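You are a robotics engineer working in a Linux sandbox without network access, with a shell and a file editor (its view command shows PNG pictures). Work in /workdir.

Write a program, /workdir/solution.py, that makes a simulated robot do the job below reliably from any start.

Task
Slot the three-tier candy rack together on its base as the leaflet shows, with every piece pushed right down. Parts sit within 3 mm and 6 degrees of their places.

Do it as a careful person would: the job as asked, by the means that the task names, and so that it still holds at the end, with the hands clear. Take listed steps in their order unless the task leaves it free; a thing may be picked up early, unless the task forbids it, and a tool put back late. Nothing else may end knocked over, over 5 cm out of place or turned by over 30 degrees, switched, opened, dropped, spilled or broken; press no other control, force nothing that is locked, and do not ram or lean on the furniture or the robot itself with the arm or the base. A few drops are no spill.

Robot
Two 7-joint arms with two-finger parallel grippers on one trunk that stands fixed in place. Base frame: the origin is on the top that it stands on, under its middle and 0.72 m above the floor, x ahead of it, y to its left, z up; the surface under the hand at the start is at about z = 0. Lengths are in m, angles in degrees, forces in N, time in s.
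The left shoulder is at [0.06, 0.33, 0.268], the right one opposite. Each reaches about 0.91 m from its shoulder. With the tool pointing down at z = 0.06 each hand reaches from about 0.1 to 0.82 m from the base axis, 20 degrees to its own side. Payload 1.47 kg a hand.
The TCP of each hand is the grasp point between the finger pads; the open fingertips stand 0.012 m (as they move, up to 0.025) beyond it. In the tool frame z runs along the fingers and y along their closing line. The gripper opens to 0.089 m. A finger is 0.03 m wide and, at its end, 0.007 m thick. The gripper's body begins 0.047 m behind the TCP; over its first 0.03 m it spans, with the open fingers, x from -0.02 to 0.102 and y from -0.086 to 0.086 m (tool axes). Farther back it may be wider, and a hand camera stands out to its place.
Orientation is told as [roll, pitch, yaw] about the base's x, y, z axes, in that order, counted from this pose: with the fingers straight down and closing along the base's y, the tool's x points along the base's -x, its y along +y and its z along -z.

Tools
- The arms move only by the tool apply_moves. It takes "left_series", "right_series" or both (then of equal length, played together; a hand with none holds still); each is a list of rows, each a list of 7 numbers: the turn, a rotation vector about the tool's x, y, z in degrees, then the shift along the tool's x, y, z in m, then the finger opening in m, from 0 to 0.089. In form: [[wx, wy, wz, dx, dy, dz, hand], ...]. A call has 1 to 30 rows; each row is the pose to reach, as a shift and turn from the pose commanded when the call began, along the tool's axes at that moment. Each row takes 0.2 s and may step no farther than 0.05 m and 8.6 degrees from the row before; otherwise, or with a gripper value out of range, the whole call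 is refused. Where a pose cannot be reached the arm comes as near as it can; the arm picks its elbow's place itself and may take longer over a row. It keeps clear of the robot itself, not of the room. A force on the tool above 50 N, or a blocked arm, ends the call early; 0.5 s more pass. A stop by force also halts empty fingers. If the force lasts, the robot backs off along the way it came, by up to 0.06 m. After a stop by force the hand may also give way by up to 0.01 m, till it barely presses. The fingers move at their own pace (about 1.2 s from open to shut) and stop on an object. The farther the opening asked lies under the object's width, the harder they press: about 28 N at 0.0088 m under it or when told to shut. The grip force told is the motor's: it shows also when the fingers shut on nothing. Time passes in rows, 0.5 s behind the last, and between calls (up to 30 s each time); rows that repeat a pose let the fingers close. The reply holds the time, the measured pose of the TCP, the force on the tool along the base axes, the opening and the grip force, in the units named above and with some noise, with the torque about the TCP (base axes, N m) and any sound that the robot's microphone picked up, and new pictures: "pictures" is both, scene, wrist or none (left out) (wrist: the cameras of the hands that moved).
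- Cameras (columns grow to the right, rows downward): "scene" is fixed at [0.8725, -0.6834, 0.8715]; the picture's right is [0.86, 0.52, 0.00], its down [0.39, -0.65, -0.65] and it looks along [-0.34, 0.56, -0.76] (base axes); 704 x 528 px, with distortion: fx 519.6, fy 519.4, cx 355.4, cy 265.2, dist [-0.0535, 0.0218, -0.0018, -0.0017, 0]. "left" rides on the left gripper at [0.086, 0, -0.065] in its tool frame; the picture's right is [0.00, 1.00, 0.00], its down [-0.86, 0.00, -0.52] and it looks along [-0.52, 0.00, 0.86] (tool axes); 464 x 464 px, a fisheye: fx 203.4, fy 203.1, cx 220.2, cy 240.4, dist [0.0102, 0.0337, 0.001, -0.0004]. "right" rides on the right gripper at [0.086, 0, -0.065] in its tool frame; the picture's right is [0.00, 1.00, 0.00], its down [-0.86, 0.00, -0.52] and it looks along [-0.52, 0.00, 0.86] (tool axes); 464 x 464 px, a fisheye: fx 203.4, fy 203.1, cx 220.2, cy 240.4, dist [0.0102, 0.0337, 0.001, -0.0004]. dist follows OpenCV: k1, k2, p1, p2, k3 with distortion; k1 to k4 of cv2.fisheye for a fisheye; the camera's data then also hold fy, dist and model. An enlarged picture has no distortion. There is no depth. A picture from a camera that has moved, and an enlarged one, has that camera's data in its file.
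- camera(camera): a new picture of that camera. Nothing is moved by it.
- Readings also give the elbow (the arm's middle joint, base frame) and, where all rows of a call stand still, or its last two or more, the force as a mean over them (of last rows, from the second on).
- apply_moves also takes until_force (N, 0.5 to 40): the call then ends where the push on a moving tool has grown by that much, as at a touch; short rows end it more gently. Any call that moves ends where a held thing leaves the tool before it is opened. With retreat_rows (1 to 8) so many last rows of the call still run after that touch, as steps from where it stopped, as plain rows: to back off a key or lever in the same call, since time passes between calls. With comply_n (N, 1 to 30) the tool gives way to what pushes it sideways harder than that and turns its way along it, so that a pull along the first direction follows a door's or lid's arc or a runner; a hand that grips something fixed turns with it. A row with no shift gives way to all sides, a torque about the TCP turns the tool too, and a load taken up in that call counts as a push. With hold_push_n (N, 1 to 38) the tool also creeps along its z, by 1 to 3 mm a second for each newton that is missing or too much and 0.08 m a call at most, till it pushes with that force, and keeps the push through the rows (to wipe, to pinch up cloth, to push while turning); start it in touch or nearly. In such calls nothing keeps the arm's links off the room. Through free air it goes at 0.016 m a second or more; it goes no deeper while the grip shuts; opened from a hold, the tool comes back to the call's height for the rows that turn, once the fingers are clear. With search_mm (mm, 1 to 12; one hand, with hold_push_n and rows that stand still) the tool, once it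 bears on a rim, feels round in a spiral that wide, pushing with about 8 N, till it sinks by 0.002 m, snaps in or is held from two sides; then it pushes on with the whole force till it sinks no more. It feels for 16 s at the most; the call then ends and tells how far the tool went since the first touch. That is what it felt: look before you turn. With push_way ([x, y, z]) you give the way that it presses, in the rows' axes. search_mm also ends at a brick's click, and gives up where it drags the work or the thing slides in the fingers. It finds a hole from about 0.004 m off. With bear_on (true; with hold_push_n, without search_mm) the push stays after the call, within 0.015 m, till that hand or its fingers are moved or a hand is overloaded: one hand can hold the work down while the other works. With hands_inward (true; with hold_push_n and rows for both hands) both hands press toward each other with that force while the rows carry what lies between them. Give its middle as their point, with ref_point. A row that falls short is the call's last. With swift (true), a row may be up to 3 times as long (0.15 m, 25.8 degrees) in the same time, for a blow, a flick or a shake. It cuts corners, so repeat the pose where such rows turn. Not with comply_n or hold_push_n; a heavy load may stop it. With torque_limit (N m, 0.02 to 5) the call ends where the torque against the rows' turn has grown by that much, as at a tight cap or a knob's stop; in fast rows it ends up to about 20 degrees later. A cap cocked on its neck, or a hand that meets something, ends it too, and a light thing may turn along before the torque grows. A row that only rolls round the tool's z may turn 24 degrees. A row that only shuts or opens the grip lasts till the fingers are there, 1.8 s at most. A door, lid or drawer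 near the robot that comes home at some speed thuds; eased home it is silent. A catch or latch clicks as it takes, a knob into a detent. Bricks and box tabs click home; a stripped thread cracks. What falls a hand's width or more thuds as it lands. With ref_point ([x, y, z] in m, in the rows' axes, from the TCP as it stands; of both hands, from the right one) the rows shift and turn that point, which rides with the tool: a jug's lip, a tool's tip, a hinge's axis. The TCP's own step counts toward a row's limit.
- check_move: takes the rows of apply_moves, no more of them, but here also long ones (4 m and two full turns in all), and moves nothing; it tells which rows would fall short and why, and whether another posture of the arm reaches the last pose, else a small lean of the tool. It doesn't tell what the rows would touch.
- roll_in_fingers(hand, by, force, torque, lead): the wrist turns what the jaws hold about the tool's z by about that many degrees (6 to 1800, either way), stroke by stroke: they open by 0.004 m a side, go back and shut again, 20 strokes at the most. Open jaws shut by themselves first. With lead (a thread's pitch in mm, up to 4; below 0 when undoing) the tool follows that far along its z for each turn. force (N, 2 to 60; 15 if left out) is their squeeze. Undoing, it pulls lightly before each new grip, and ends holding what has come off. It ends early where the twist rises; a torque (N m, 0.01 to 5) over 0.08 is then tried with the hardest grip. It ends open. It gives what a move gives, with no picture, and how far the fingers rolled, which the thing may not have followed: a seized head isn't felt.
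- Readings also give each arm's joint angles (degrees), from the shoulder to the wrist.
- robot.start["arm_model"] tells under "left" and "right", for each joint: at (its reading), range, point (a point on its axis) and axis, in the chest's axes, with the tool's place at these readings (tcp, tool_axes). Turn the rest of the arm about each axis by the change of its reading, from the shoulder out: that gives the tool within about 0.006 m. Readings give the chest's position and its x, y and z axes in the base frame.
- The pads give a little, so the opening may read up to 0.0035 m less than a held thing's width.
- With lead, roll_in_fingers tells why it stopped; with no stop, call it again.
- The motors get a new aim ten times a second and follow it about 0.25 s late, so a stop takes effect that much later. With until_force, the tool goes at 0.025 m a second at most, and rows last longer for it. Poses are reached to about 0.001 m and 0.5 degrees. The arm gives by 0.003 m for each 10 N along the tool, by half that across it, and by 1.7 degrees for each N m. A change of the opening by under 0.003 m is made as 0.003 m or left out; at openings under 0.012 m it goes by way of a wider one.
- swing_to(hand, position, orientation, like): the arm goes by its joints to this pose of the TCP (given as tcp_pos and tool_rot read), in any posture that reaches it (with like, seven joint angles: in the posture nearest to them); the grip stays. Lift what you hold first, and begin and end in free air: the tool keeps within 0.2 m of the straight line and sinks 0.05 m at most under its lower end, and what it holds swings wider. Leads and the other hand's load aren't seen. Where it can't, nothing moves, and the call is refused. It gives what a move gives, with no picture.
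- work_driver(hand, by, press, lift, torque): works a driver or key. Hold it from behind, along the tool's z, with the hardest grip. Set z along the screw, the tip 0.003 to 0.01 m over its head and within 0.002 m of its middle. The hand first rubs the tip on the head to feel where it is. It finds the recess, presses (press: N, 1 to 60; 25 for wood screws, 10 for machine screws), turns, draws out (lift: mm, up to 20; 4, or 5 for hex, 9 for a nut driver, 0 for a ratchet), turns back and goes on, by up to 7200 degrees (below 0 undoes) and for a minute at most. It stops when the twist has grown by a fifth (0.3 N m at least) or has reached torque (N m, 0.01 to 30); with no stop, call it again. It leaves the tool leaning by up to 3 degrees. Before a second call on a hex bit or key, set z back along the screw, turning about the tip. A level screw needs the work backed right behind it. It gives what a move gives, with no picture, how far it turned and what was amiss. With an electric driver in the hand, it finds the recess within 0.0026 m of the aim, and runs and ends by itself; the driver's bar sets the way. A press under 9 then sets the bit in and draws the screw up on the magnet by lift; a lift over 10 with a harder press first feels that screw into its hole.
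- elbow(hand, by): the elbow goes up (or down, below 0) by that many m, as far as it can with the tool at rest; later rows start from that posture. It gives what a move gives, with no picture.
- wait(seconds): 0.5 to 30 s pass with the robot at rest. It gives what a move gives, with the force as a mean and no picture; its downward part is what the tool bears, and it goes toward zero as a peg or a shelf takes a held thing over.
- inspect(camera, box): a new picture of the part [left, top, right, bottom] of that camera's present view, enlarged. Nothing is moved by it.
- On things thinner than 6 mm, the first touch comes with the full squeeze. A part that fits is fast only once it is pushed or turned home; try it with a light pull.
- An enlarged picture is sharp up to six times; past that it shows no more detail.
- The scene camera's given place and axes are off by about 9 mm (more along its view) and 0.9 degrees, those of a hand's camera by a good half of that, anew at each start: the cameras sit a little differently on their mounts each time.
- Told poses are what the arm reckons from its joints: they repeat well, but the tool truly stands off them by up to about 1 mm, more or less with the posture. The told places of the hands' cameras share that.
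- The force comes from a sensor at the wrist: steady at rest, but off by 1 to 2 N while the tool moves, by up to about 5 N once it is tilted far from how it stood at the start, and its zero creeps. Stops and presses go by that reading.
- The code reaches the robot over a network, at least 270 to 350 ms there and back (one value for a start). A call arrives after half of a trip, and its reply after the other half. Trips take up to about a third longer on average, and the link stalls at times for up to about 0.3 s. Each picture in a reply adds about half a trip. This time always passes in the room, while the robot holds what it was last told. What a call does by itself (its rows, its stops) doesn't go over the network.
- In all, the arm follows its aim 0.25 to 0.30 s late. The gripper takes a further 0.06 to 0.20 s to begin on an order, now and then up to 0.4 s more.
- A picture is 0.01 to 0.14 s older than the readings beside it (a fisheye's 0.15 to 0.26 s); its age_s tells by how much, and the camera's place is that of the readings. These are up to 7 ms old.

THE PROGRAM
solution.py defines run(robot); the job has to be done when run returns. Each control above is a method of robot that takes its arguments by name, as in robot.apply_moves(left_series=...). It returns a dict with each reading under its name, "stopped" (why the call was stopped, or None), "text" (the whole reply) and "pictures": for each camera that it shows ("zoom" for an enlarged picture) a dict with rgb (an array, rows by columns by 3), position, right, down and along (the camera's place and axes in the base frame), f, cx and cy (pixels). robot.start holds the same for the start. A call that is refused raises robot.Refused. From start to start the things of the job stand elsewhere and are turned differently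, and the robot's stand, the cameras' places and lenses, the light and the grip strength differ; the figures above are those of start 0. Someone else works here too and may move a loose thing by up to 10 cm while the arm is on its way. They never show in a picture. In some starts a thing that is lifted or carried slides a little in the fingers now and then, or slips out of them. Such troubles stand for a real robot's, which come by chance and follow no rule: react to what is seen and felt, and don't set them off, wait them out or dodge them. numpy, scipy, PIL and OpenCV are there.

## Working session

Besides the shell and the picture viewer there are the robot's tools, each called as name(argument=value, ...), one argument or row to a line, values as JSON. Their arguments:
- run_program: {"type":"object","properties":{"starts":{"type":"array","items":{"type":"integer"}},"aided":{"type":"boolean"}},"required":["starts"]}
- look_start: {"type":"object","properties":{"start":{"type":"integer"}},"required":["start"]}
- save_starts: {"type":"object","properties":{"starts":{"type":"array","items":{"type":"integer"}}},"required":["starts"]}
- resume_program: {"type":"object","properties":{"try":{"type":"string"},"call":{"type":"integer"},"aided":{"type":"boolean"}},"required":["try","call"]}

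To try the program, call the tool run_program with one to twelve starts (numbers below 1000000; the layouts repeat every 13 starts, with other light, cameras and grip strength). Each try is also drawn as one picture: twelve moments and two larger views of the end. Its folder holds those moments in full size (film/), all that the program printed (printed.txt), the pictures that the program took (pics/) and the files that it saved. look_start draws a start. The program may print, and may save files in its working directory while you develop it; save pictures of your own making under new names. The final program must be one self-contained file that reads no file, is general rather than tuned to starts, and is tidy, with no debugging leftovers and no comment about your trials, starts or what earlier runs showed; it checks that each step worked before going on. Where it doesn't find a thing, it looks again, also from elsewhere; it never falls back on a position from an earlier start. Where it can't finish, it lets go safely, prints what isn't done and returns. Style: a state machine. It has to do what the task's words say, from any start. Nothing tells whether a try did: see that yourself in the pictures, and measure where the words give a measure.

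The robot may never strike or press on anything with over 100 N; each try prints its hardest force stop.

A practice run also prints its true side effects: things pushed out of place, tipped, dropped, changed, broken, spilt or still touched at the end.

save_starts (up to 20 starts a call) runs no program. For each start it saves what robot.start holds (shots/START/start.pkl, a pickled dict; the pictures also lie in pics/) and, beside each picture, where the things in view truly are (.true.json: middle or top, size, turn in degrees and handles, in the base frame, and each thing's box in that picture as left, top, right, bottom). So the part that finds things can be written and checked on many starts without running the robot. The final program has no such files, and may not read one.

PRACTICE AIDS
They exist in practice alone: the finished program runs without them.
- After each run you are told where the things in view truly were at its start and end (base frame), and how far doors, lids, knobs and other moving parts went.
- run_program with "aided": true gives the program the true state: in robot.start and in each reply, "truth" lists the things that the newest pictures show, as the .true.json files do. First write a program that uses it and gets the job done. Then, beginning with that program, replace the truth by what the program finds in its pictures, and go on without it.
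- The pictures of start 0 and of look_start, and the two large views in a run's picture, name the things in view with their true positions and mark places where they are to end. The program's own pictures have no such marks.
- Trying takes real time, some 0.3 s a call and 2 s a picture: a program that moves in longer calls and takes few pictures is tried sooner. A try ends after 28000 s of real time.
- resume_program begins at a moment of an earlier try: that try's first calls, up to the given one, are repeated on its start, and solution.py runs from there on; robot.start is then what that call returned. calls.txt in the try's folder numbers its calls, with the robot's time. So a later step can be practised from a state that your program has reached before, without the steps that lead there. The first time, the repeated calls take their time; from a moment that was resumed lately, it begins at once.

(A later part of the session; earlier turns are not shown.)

```bash
cd /workdir; ls; ls dev; wc -l dev/p*.py; cat dev/build.sh; cat dev/x2.py; cat dev/x5.py; cat dev/dbg_run.py
```

```text
dev
mont.py
pics
runs
shots
solution.py
start0
build.sh
cal8.pkl
cases
dbg.py
dbg_run.py
e1.py
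e2.py
e3.py
e4.py
e5.py
e6.py
e7.py
ed.py
kin0.py
leaf_true.pkl
lib0.py
lib1.py
mkcases.py
old
p1_model.py
p2_vision.py
p3_arm.py
p4_kit.py
p5_job.py
replay.py
t1.py
t10.py
t11.py
t12.py
t13.py
t14.py
t15.py
t16.py
t17.py
t18.py
t2.py
t20.py
t21.py
t22.py
t23.py
t24.py
t25.py
t26.py
t27.py
t28.py
t29.py
t3.py
t30.py
t31.py
t32.py
t33.py
t34.py
t35.py
t36.py
t37.py
t38.py
t39.py
t4.py
t40.py
t41.py
t42.py
t43.py
t44.py
t45.py
t46.py
t47.py
t48.py
t49.py
t5.py
t50.py
t51.py
t52.py
t53.py
t54.py
t6.py
t7.py
t8.py
t9.py
v18
v22
v24
vis0.py
x1.py
x2.py
x3.py
x4.py
x5.py
   367 dev/p1_model.py
   430 dev/p2_vision.py
   244 dev/p3_arm.py
   164 dev/p4_kit.py
   773 dev/p5_job.py
  1978 total
#!/bin/bash
cd /workdir/dev
P="p1_model.py p2_vision.py p3_arm.py p4_kit.py p5_job.py"
if [ "$1" = final ]; then cat $P > ../solution.py; else cat $P dbg_run.py $1 > ../solution.py; fi
python -c "import ast;ast.parse(open('/workdir/solution.py').read())" && wc -l ../solution.py
drops(lambda rng,job:{p.name:int(rng.integers(10,34)) for p in job.pieces if rng.random()<(0.25 if p.shape is SIDE else 0.4 if p.shape is HEADER else 0.25)})
LOUD[:]=[]
QUIET.append(1)
drops(lambda rng,job:{p.name:int(rng.integers(10,34)) for p in job.pieces if rng.random()<(0.25 if p.shape is SIDE else 0.4 if p.shape is HEADER else 0.25)})
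LOUD[:]=[]
QUIET.append(1)

LOUD[:]=['poke']
def force(job,px):
    if seed_of(px) in [130566706, 109002683, 133547234, 125657834, 134689368, 148483720]: return
    f=job.find; seen=set()
    def g():
        p=job.piece
        if p.loose and not p.lost and p is not job.leaflet and p.name not in seen and abs(p.pose[2,2])<0.9:
            seen.add(p.name)
            if any(job.pushes()): return job.poke
        return f()
    job.find=g
SETUP.append(force)


# ======== debugging wrapper (not part of the final program)
import pickle, time, traceback, sys
np.set_printoptions(precision=1,suppress=True,linewidth=200)
QUIET=[]; NOTES=[]; HOOK=[None]; DROP=[None]; SETUP=[]; print_=print
class Halt(Exception): pass
def note(*a,loud=False):
    t=' '.join(str(x) for x in a); NOTES.append(t)
    if loud: print_(t)
def print(*a,**k): note(*a,loud=True)
class Proxy:
    def __init__(s,robot):
        s._r=robot; s.Refused=robot.Refused; s.log=[]; s.truth=robot.start.get('truth'); s.clock=0; s.tag=''
        s.start={k:v for k,v in robot.start.items() if k!='truth'}; s.log.append(('start','',{},dict(robot.start)))
    def __getattr__(s,name):
        def call(**kw):
            if DROP[0] and name=='apply_moves':
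                rep=DROP[0](kw)
                if rep: return rep
            return s.raw(name,**kw)
        return call
    def raw(s,name,**kw):
        try: rep=getattr(s._r,name)(**kw)
        except s.Refused as e: note('   REFUSED',name,s.tag,str(e)[:200],loud=True); raise
        s.log.append((name,s.tag,kw,dict(rep))); s.truth=rep.get('truth',s.truth); s.clock=rep.get('clock',s.clock)
        odd=[l for l in rep['text'].split('\n') if any(w in l for w in('sound','heard','out of reach','thud','microphone','left the tool','short by'))]
        if odd and name!='check_move': note('   TEXT',len(s.log)-1,s.tag,odd[0][:150],loud='left the tool' in odd[0])
        if HOOK[0]: HOOK[0]()
        return {k:v for k,v in rep.items() if k!='truth'}
def true_jig(truth):
    b=[t for t in truth if t['name']=='candy rack base'][0]; psi=round((b['yaw']-90)/45)*45
    return frame((0.535,-0.055,0.029)) if psi==0 else frame((0.4812,0.0066,0.029),psi)
TNAME={'side':'side','two-slot shelf':'shelf','one-slot shelf':'shelf','lip':'lip','header':'header','divider':'divider','leaflet':'leaflet'}
def centre_of(shape): return np.array({'side':(0,0,55),'lip':(0,0,37.5),'header':(0,0,56),'divider':(0,0,9),'leaflet':(0,17.6,9.9)}.get(shape.name,(0,0,-4.5)))*MM
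def run(robot):
    px=Proxy(robot); job=Job(px); T=true_jig(px.truth) if px.truth else None; states=[]; known=[dict(t) for t in px.truth or []]; measures=[]
    px.T=T; px.first=px.truth
    def nearest(shape,pose):
        if T is None: return None,None
        c=carry(pose,centre_of(shape)); ts=[t for t in px.truth or [] if TNAME[shape.name] in t['name']]
        if not ts: return None,None
        t=min(ts,key=lambda t:np.linalg.norm(carry(inverse(T),t['centre'])-c)); return t,(carry(inverse(T),t['centre'])-c)
    def err(shape,pose):
        t,d=nearest(shape,pose); return ' true-est %s tilt %s'%(d/MM,t['tilt']) if t else ''
    def hook():
        st=px.tag.split(' ')[0]
        if px.truth and not QUIET and st in('find','approach','calibrate','survey','register','grasp','search','scout','inspect') and not any(a.grip for a in job.arms):
            for t in px.truth:
                ks=[k for k in known if k['name']==t['name']]; d=min([np.linalg.norm(np.array(k['centre'])-t['centre']) for k in ks] or [0])
                done=any(q.done and TNAME[q.shape.name] in t['name'] and np.linalg.norm(carry(T@q.goal,centre_of(q.shape))-t['centre'])<0.0025 for q in job.pieces)
                if d>0.003 and not done and 'drawer' not in t['name']: note('   MOVED',len(px.log)-1,px.tag,t['name'],'to',carry(inverse(T),t['centre'])/MM,round(t['yaw']-heading(T)),t['tilt'],'by',round(d*1000),loud=True)
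                if d>0.003 or not ks: known.append(dict(t))
    HOOK[0]=hook
    def gr(g): return None if g is None else (g.pose,g.ways,g.width/MM,(g.opening-g.width)/2/MM,g.cost,g.final,g.flush)
    def snapshot():
        p,a=job.piece,job.arm
        return dict(piece=(job.pieces+[job.leaflet]).index(p) if p else None,hand=a.hand if a else None,drift=job.drift,grip=gr(job.grip),scene=job.scene and job.scene.pose,
                    holds={x.hand:(gr(x.grip),x.slip.copy()) for x in job.arms},leaf=(job.leaflet.pose,job.leaflet.lost,job.leaflet.goal,job.leaflet_home),way=job.way,direct=job.direct,
                    loose=[q.loose for q in job.pieces],lost=[q.lost for q in job.pieces],
                    poses=[q.pose for q in job.pieces],goals=[q.goal for q in job.pieces],done=[q.done for q in job.pieces],cal={x.hand:(x.mount,x.origin) for x in job.arms})
    def angles(p): return Rotation.from_matrix(p[:3,:3]).as_euler('xyz',degrees=True).round()
    def wrapstate(name):
        f=getattr(job,name)
        def g():
            px.tag=name+' '+(job.piece.name if job.piece else ''); n0=len(px.log); t0=time.process_time(); before=snapshot()
            try: return f()
            finally:
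                p,a=job.piece,job.arm; msg=''
                if a is not None:
                    if name=='calibrate': msg='%s mount %s'%(a.hand,as_nudge(inverse(CAMERA_MOUNT)@a.mount).round(2).tolist())+(' jig err %s'%as_nudge(inverse(T)@a.origin).round(2).tolist() if T is not None else '')
                    elif name=='scout': msg='leaflet '+('%s %s'%(job.leaflet.pose[:3,3]/MM,angles(job.leaflet.pose))+err(LEAFLET,job.leaflet.pose) if not job.leaflet.lost else 'NONE')
                    elif p is not None and name in('find','approach','search','hand_over','put_down','poke'):
                        g_=job.grip; msg='%s %s %s %s'%(a.hand[0],p.pose[:3,3]/MM,angles(p.pose),'LOST' if p.lost else 'loose'*bool(p.loose))+err(p.shape,p.pose)
                        if g_ in p.kind.grips and name!='search': msg+=' grip %d w%d %s'%(p.kind.grips.index(g_),g_.width/MM,'direct' if job.direct else 'INDIRECT')
                    elif p is not None and a.grip: msg='at %s F %s'%(as_nudge(inverse(p.goal)@job.drift@a.pose@a.hold),a.force)+err(p.shape,job.drift@a.pose@a.hold)
                    elif p is not None and name=='release': msg=err(p.shape,p.goal)
                note(n0,px.tag,px.clock,msg,'cpu %.1f'%(time.process_time()-t0),loud=name in LOUD)
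                states.append(dict(name=name,n0=n0,n1=len(px.log),before=before,**snapshot()))
        setattr(job,name,g)
    for f in SETUP: f(job,px)
    for n in STATES:
        if hasattr(job,n): wrapstate(n)
    m0=job.measure
    def measure(*a,**k):
        measures.append(dict(n=len(px.log)-1,**snapshot())); r=m0(*a,**k)
        note('      measure',len(px.log)-1,'slip',job.arm.slip,'drift',as_nudge(inverse(job.arm.pose)@job.drift@job.arm.pose),'q %.2f'%r); return r
    job.measure=measure
    p0=job.placed
    def placed(views,*a):
        out=[]
        for v in views:
            out+=p0([v],*a); f_,x_,s_=job.last_placed; note('      placed f%d'%f_,x_.round(2).tolist(),'sup %.2f'%s_)
        return out
    job.placed=placed
    f0=job.follow_board
    def follow():
        o=job.arms[0].origin; r=f0()
        if r:
            d=inverse(o)@job.arms[0].origin; note('   BOARD',len(px.log)-1,as_nudge(d),loud=True)
            if T is not None: T[:]=T@d
        return r
    job.follow_board=follow
    M0=Match.__init__
    def minit(s,*a,**k):
        M0(s,*a,**k)
        if px.tag.split(' ')[0] not in('survey','calibrate','search','register','scout'): note('      match',s.shape.name,s.change,'err',s.errors,'sup %.2f slots %.2f seen %.2f'%(s.support,s.slots,s.seen))
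    Match.__init__=minit
    try: job.run()
    except Halt as e: note('halt',e,loud=True)
    except Exception: note(traceback.format_exc(),loud=True)
    finally:
        Match.__init__=M0
        if T is not None and all(p.done for p in job.pieces):
            es=[nearest(p.shape,p.goal) for p in job.pieces]
            note('TRUE worst %.1f mm, tilt %s, clock %d'%(max(np.abs(d).max()/MM if t else 99 for t,d in es),max(t['tilt'] if t else 99 for t,d in es),px.clock),loud=True)
        pickle.dump((px.log,states,measures),open('log.pkl','wb')); open('notes.txt','w').write('\n'.join(NOTES)+'\n')
STATES='survey calibrate scout register choose memorise find search approach grasp lift hand_over put_down transport align insert release recover shift poke inspect finish'.split()
LOUD=['search','hand_over','put_down']
def seed_of(px): return int(px.start['pictures']['scene']['rgb'].astype(np.int64).sum())
def drops(choose):
    """choose(rng,job) -> {piece name: rows of carrying after which the fingers are opened}"""
    def setup(job,px):
        plan=choose(np.random.default_rng(seed_of(px)),job)
        def hook(kw):
            p=job.piece
            if p is None or p.name not in plan or px.tag.split(' ')[0] not in('lift','transport','align') or not job.arm.grip: return None
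            key=job.arm.hand+'_series'; rows=kw.get(key)
            if rows is None: return None
            if plan[p.name]>=len(rows): plan[p.name]-=len(rows); return None
            k=plan.pop(p.name); shut=rows[0][6]
            px.raw('apply_moves',**{key:[r if i<k else r[:6]+[job.arm.grip.width+0.014] for i,r in enumerate(rows[:k+4])]},pictures='none')
            rep=px.raw('apply_moves',**{key:[[0]*6+[shut]]},pictures='none'); rep['stopped']='dropped on purpose'
            note('   DROP',len(px.log)-1,px.tag,'tool at',carry(inverse(job.arm.origin),rep[job.arm.hand+'_tcp_pos'])/MM,loud=True)
            return rep
        DROP[0]=hook
    SETUP.append(setup)
def halt_when(test):
    def setup(job,px):
        f=job.choose
        def g():
            if test(job): raise Halt()
            return f()
        job.choose=g
    SETUP.append(setup)
```

```bash
cd /workdir/dev; cat p1_model.py
```

```text
"""Slot the three-tier candy rack together on its base.

Every piece is found with the wrist cameras by fitting its outline to the picture, gripped, measured
again in the hand over its place, lowered with a compliant, force-limited push and checked afterwards.

Jig frame: origin in the middle of the base's top, x towards the rack's front, y to the left, z up.
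"""
import collections
import contextlib
import functools
import itertools

import cv2
import numpy as np
from scipy.spatial import cKDTree
from scipy.spatial.transform import Rotation

MM = 1e-3
DEG = np.pi / 180
EX, EY, EZ = np.eye(3)


# ---------------------------------------------------------------- poses

def frame(position=(0, 0, 0), yaw=0.0, pitch=0.0, roll=0.0):
    """A 4 x 4 pose from a position and angles in degrees."""
    pose = np.eye(4)
    pose[:3, :3] = Rotation.from_euler("xyz", [roll, pitch, yaw], degrees=True).as_matrix()
    pose[:3, 3] = position
    return pose


def nudge(six):
    """A pose from a shift in mm and a rotation vector in degrees."""
    pose = np.eye(4)
    pose[:3, :3] = cv2.Rodrigues(np.asarray(six[3:6], float) * DEG)[0]
    pose[:3, 3] = np.asarray(six[:3]) * MM
    return pose


def as_nudge(pose):
    return np.r_[pose[:3, 3] / MM, Rotation.from_matrix(pose[:3, :3]).as_rotvec(degrees=True)]


def inverse(pose):
    back = np.eye(4)
    back[:3, :3] = pose[:3, :3].T
    back[:3, 3] = -pose[:3, :3].T @ pose[:3, 3]
    return back


def carry(pose, points):
    return np.asarray(points) @ pose[:3, :3].T + pose[:3, 3]


def moved(pose, x=0.0, y=0.0, z=0.0):
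    """The pose shifted along the axes of the frame that it is given in."""
    return frame((x, y, z)) @ pose


def at_height(pose, height):
    return moved(pose, z=height - pose[2, 3])


def heading(pose):
    return np.degrees(np.arctan2(pose[1, 0], pose[0, 0]))


def wrap(angle):
    return (angle + 180) % 360 - 180


def unit(vector):
    return np.asarray(vector, float) / np.linalg.norm(vector)


def pointing(position, z_axis, x_hint):
    """The pose with this z axis whose x axis comes nearest to the hint."""
    pose, y_axis = frame(position), unit(np.cross(z_axis, x_hint))
    pose[:3, :3] = np.transpose([np.cross(y_axis, unit(z_axis)), y_axis, unit(z_axis)])
    return pose


def between(a, b, part):
    """The pose that lies this part of the way from a to b, with the origin on the straight line."""
    return a @ nudge(part * as_nudge(inverse(a) @ b))


def advanced(pose, distance):
    """The pose shifted along its own z axis."""
    return moved(pose, *pose[:3, 2] * distance)


def spot(x, y, z, yaw=0.0):
    """A level pose from millimetres."""
    return frame(np.array([x, y, z]) * MM, yaw)


POINTING_DOWN = frame(pitch=180)
HALF_TURN = frame(yaw=180)
CAMERA_MOUNT = frame((0.086, 0, -0.065), yaw=90, roll=-31.15)


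def tool(position, yaw, pitch=0.0):
    """The pose of a tool that points down, in the angles that the robot tells."""
    return frame(position, yaw, pitch) @ POINTING_DOWN


# ---------------------------------------------------------------- solids: lists of (pose, boxes)

def boxes_of(*extents):
    """Boxes as lowest and highest corners, from their ranges in x, y and z in mm."""
    return np.sort(np.array(extents, float), axis=2).transpose(0, 2, 1) * MM


def corners_of(solids):
    picks = np.array(list(itertools.product((0, 1), repeat=3)))
    return np.vstack([carry(pose, boxes[:, picks, [0, 1, 2]].reshape(-1, 3)) for pose, boxes in solids])


def clearance(solids, others):
    """A lower bound of the distance between two lists of solids; negative where they overlap."""
    def unpack(group):
        return (np.vstack([carry(pose, boxes.mean(1)) for pose, boxes in group]),
                np.vstack([(boxes[:, 1] - boxes[:, 0])[:, :, None] / 2 * pose[:3, :3].T for pose, boxes in group]))

    if not others:
        return np.inf
    (middle_a, a), (middle_b, b) = unpack(solids), unpack(others)
    a, b = np.broadcast_arrays(a[:, None], b[None])
    halves = np.concatenate([a, b], 2)
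    axes = np.concatenate([halves, np.cross(a[:, :, :, None], b[:, :, None]).reshape(*a.shape[:2], 9, 3) + 1e-12], 2)
    axes /= np.linalg.norm(axes, axis=3, keepdims=True)
    apart = np.abs(np.einsum("abki,abi->abk", axes, middle_b[None] - middle_a[:, None]))
    return float((apart - np.abs(axes @ halves.swapaxes(2, 3)).sum(3)).max(2).min())


def distances(points, solids):
    """How far each point is from the nearest of the solids."""
    gaps = [np.abs(carry(inverse(pose), points) - boxes.mean(1)[:, None]) - np.diff(boxes, axis=1) / 2 for pose, boxes in solids]
    return np.linalg.norm(np.maximum(np.vstack(gaps), 0), axis=2).min(0)


def fingertip(gap):
    """How far the fingertips stand beyond the TCP at this opening."""
    return 0.0245 - 0.013 * ((gap - 0.017) / 0.072) ** 2


def hand_solids(pose, gap):
    """The camera (first), the gripper's body, the wrist and the fingers."""
    half, tip = gap / 2 / MM, fingertip(gap) / MM
    extents = [((74, 110), (-14, 14), (-101, -66)), ((36, 80), (-6, 6), (-128, -92)),
               ((-23, 29), (-51, 51), (-85, -47)), ((-33, 36), (-51, 51), (-160, -85)),
               ((-56, -33), (-17, 17), (-122, -81)), ((-40, 40), (-40, 40), (-295, -160))]
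    for x, inner, outer, back, front in ((16, half, half + 7.7, tip - 41, tip), (8.5, half, half + 14, tip - 41, tip - 8),
                                         (14, half, half + 18, -50, tip - 41), (6.5, half, half + 33, -60, tip - 49),
                                         (6.5, half, 54 + 0.76 * half, -90, tip - 61)):
        extents += [((-x, x), (sign * inner, sign * outer), (back, front)) for sign in (1, -1)]
    return [(pose, boxes_of(*extents))]


# ---------------------------------------------------------------- shapes (mm)

class Shape:
    """Points along the visible edges of a thing, and boxes that fill it; `flips` leave it looking much the same."""

    def __init__(self, name, *flips):
        self.name, self.flips = name, [np.eye(4), *flips]
        self.rows, self.lines, self.extents, self.slanted = [], [], [], []
        self.printed = np.zeros((0, 3))

    def edge(self, start, end, normal_a, normal_b, dark_side=(0, 0, 0), spacing=3.0):
        """A straight edge between two faces with these normals."""
        start, end = np.array(start, float), np.array(end, float)
        length = np.linalg.norm(end - start)
        margin = min(1.5, 0.3 * length)
        count = int(round((length - 2 * margin) / spacing)) + 1
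        way = (end - start) / length
        self.lines.append((length * MM, start * MM, end * MM))
        for s in np.linspace(margin, length - margin, count) if count > 1 else [length / 2]:
            self.rows.append([(start + s * way) * MM, way, unit(normal_a), unit(normal_b), dark_side])

    def box(self, x, y, z):
        self.extents.append((x, y, z))

    def rim(self, middle, length, width, slot=False):
        """The edges of a level rectangle: the top of a block, or the mouth of a dark slot."""
        for out, along, a, b in ((EX, EY, length, width), (-EX, EY, length, width),
                                 (EY, EX, width, length), (-EY, EX, width, length)):
            self.edge(middle + (out * a - along * b) / 2, middle + (out * a + along * b) / 2, EZ,
                      -out if slot else out, -out * slot, 1.5 if slot else 4.0)

    def block(self, x, y, z):
        self.rim(np.array([np.mean(x), np.mean(y), max(z)]), np.ptp(x), np.ptp(y))
        self.box(x, y, z)

    def plate(self, outline, thickness, spacing=3.0):
        """An upright board from its outline in x and z, counter-clockwise; None skips a stretch."""
        corners = [None if c is None else np.array([c[0], 0.0, c[1]]) for c in outline]
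        half = EY * thickness / 2
        for before, a, b in zip(corners[-1:] + corners, corners, corners[1:] + corners[:1]):
            if a is None or b is None:
                continue
            out = np.cross(EY, unit(b - a))
            if before is not None and np.cross(EY, a - before) @ (b - a) < 0:
                self.edge(a - half, a + half, np.cross(EY, a - before), out, spacing=0.8)
            for sign in (1, -1):
                self.edge(a + sign * half, b + sign * half, sign * EY, out, spacing=spacing)

    def tab(self, x, width, thickness, root, tip, chamfer=(2.0, 3.8)):
        """A tongue with a chamfered end."""
        up = EZ * np.sign(tip - root)
        neck = tip - chamfer[1] * up[2]
        for out, along, a, b in ((EX, EY, width, thickness), (-EX, EY, width, thickness),
                                 (EY, EX, thickness, width), (-EY, EX, thickness, width)):
            slope = out * chamfer[1] + up * chamfer[0]
            low = np.array([x, 0, neck]) + out * a / 2
            high = np.array([x, 0, tip]) + out * (a / 2 - chamfer[0])
            self.edge(low - along * b / 2, low + along * b / 2, out, slope, spacing=2.0)
            self.edge(high - along * (b / 2 - chamfer[0]), high + along * (b / 2 - chamfer[0]), up, slope, spacing=2.0)
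        for sx, sy in itertools.product((1, -1), repeat=2):
            corner = np.array([x + sx * width / 2, sy * thickness / 2, 0])
            self.edge(corner + EZ * root, corner + EZ * neck, sx * EX, sy * EY, spacing=2.0)
        self.box((x - width / 2, x + width / 2), (-thickness / 2, thickness / 2), (root, neck))

    def done(self):
        self.points, self.ways, self.normal_a, self.normal_b, self.dark = np.array(self.rows, float).transpose(1, 0, 2)
        self.rounded = np.sum(self.normal_a * self.normal_b, 1) > 0.95
        self.lines = sorted(self.lines, key=lambda line: -line[0])
        self.lines = [line for line in self.lines[:12] if line[0] > 0.15 * self.lines[0][0]]
        self.middle = (self.points.min(0) + self.points.max(0)) / 2
        self.radius = np.linalg.norm(self.points - self.middle, axis=1).max()
        self.parts = [(np.eye(4), boxes_of(*self.extents))] + self.slanted
        return self

    def at(self, pose):
        """The solids of this shape at a pose."""
        return [(pose @ part, boxes) for part, boxes in self.parts]


TABLE_Z = -29.0
BOARD_Z = -15.0
BOARD_X = 165.0
SIDE_Y = 100.0
FEET_X = (-50.0, 65.0)
FOOT_DEPTH = 14.0
TIER_X = (62.0, 0.0, -62.0)
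TIER_Z = (50.0, 75.0, 100.0)
TAB_HEIGHT = 24.0
SHELF_THICKNESS = 9.0
NOTCH_X = (93.0, 31.0, -31.0, -93.0)
NOTCH_Z = (12.4, 37.4, 62.4, 87.4)
NOTCH_DEPTH = 12.0
LIP_HEIGHT = 75.0
HEADER_HEIGHT = 112.0
LANE_Y = 33.3
DIVIDER_TAB = 8.0
LEAFLET_THICKNESS = 3.0


def jig_shape():
    """The board with its comb, rails, divider holder and fences, on the table."""
    shape = Shape("jig")
    shape.block((-BOARD_X, BOARD_X), (-440, 440), (TABLE_Z, BOARD_Z))
    shape.block((-156, -104), (185, 415), (BOARD_Z, -5))
    for sign in (1, -1):
        shape.block((-147, 147), (-300 + 21 * sign, -300 + 39 * sign), (BOARD_Z, 17))
        shape.block((-78, 150), (300 + 69 * sign, 300 + 81 * sign), (BOARD_Z, -5))
        shape.block((111 * sign, 119 * sign), (-85, 85), (BOARD_Z, -4))
        shape.block((-65, 65), (126 * sign, 134 * sign), (BOARD_Z, -4))
    shape.box((-900, 900), (-900, 900), (TABLE_Z - 500, TABLE_Z))
    return shape.done()


def base_shape(outline):
    shape = Shape("base")
    (shape.block if outline else shape.box)((-110, 110), (-125, 125), (BOARD_Z, 0))
    for x, y in itertools.product(FEET_X, (-SIDE_Y, SIDE_Y)):
        shape.rim(np.array([x, y, 0]), 30.6, 9.6, slot=True)
    return shape.done()


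def shelf_shape(name, lanes):
    shape = Shape(name)
    shape.block((-120, 120), (-27.5, 27.5), (-SHELF_THICKNESS, 0))
    for sign in (1, -1):
        shape.rim(EX * sign * (SIDE_Y + 0.2), 10, 30.6, slot=True)
    for x in lanes:
        shape.rim(EX * x, 6.6, 24.6, slot=True)
    return shape.done()


def side_shape():
    shape = Shape("side")
    outline = [(108, 0), (108, 24.6), (98.3, 24.6), (96.3, 21.1), (96.3, NOTCH_Z[0]), (89.7, NOTCH_Z[0])]
    for x, z, notch in zip(TIER_X, TIER_Z, NOTCH_Z[1:]):
        outline += [(x + 27.7, z - 3.5), (x + 25.7, z), (x + 15, z), None, (x - 15, z), (x - 25.7, z),
                    (x - 27.7, z - 3.5), (x - 27.7, notch), (x - 34.3, notch)]
        shape.box((x - 27.7, x + 27.7), (-4.5, 4.5), (0, z - 1))
        shape.box((x - 34.3, x - 27.7), (-4.5, 4.5), (0, notch))
        shape.tab(x, 30, 9, z, z + TAB_HEIGHT)
    outline += [(-96.3, 108.5), (-98.3, 112), (-108, 112), (-108, 0)]
    for x in FEET_X:
        outline += [(x - 15, 0), None, (x + 15, 0)]
        shape.tab(x, 30, 9, 0, -FOOT_DEPTH - 0.3)
    shape.plate(outline, 9)
    shape.box((96.3, 108), (-4.5, 4.5), (0, 23))
    shape.box((89.7, 96.3), (-4.5, 4.5), (0, NOTCH_Z[0]))
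    shape.box((-108, -96.3), (-4.5, 4.5), (0, 111))
    return shape.done()


def rounded_top(half_length, height, radius):
    arc = [(half_length - radius + radius * np.cos(a), height - radius + radius * np.sin(a))
           for a in np.linspace(0, np.pi / 2, 7)]
    return arc + [(-x, z) for x, z in arc[::-1]]


def panel_shape(name, height):
    shape = Shape(name, frame(height * MM * EZ, roll=180))
    outline = [(120, 0)] + rounded_top(120, height - 0.1, 8.8) + [(-120, 0)]
    for x in (-SIDE_Y, SIDE_Y):
        outline += [(x - 7, 0), (x - 5, 2.3), (x - 5, NOTCH_DEPTH), (x + 5, NOTCH_DEPTH), (x + 5, 2.3), (x + 7, 0)]
    shape.plate(outline, 5.7)
    shape.box((-120, 120), (-2.9, 2.9), (NOTCH_DEPTH, height - 7))
    shape.box((-113, 113), (-2.9, 2.9), (NOTCH_DEPTH, height))
    shape.box((-94, 94), (-2.9, 2.9), (0, NOTCH_DEPTH))
    return shape.done()


def divider_shape():
    shape = Shape("divider", frame(26.3 * MM * EZ, roll=180))
    shape.plate([(26, 0.3)] + rounded_top(26, 26, 8) + [(-26, 0.3), (-12, 0.3), None, (12, 0.3)], 5.7, spacing=1.5)
    shape.tab(0, 24, 5.7, 0, -DIVIDER_TAB, (1.5, 2.3))
    shape.box((-26, 26), (-2.9, 2.9), (0.3, 20))
    shape.box((-20, 20), (-2.9, 2.9), (0.3, 26))
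    return shape.done()


def leaflet_shape():
    """The leaflet's card stand, from the middle of its printed face: a foot slopes back from its lower edge."""
    shape = Shape("leaflet", HALF_TURN, POINTING_DOWN, HALF_TURN @ POINTING_DOWN)
    shape.plate([(210, -152.5), (210, 152.5), (-210, 152.5), (-210, -152.5)], LEAFLET_THICKNESS, spacing=8)
    shape.box((-210, 210), (-LEAFLET_THICKNESS / 2, LEAFLET_THICKNESS / 2), (-152.5, 152.5))
    shape.printed = np.array([*itertools.product(range(-204, 205, 8), [-LEAFLET_THICKNESS / 2], range(-144, 145, 8))]) * MM
    fold, foot = -152.5 * EZ, frame(-152.5 * MM * EZ, roll=29.7)
    back, normal = foot[:3, 1], foot[:3, 2]
    shape.slanted.append((foot, boxes_of(((-209, 209), (3, 192), (-1, 1)))))
    shape.edge(fold + 193 * back - 210 * EX, fold + 193 * back + 210 * EX, normal, -normal, spacing=8)
    for side in (1, -1):
        shape.edge(fold + side * 210 * EX, fold + side * 210 * EX + 193 * back, normal, -normal, spacing=8)
        shape.edge(fold + side * 126 * EX + 234 * EZ, fold + side * 126 * EX + 184 * back, EX, -EX, spacing=8)
        for z in range(-130, 80, 20):
            shape.box((side * 125, side * 127), (0, np.interp(z, (-143, -61, 72), (0, 150, 0))), (z - 10, z + 10))
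    return shape.done()


JIG = jig_shape()
BASE = base_shape(outline=True)
BASE_SLOTS = base_shape(outline=False)
SIDE = side_shape()
SHELF = shelf_shape("two-slot shelf", (-LANE_Y, LANE_Y))
TOP_SHELF = shelf_shape("one-slot shelf", (0,))
LIP = panel_shape("lip", LIP_HEIGHT)
HEADER = panel_shape("header", HEADER_HEIGHT)
DIVIDER = divider_shape()
LEAFLET = leaflet_shape()
```

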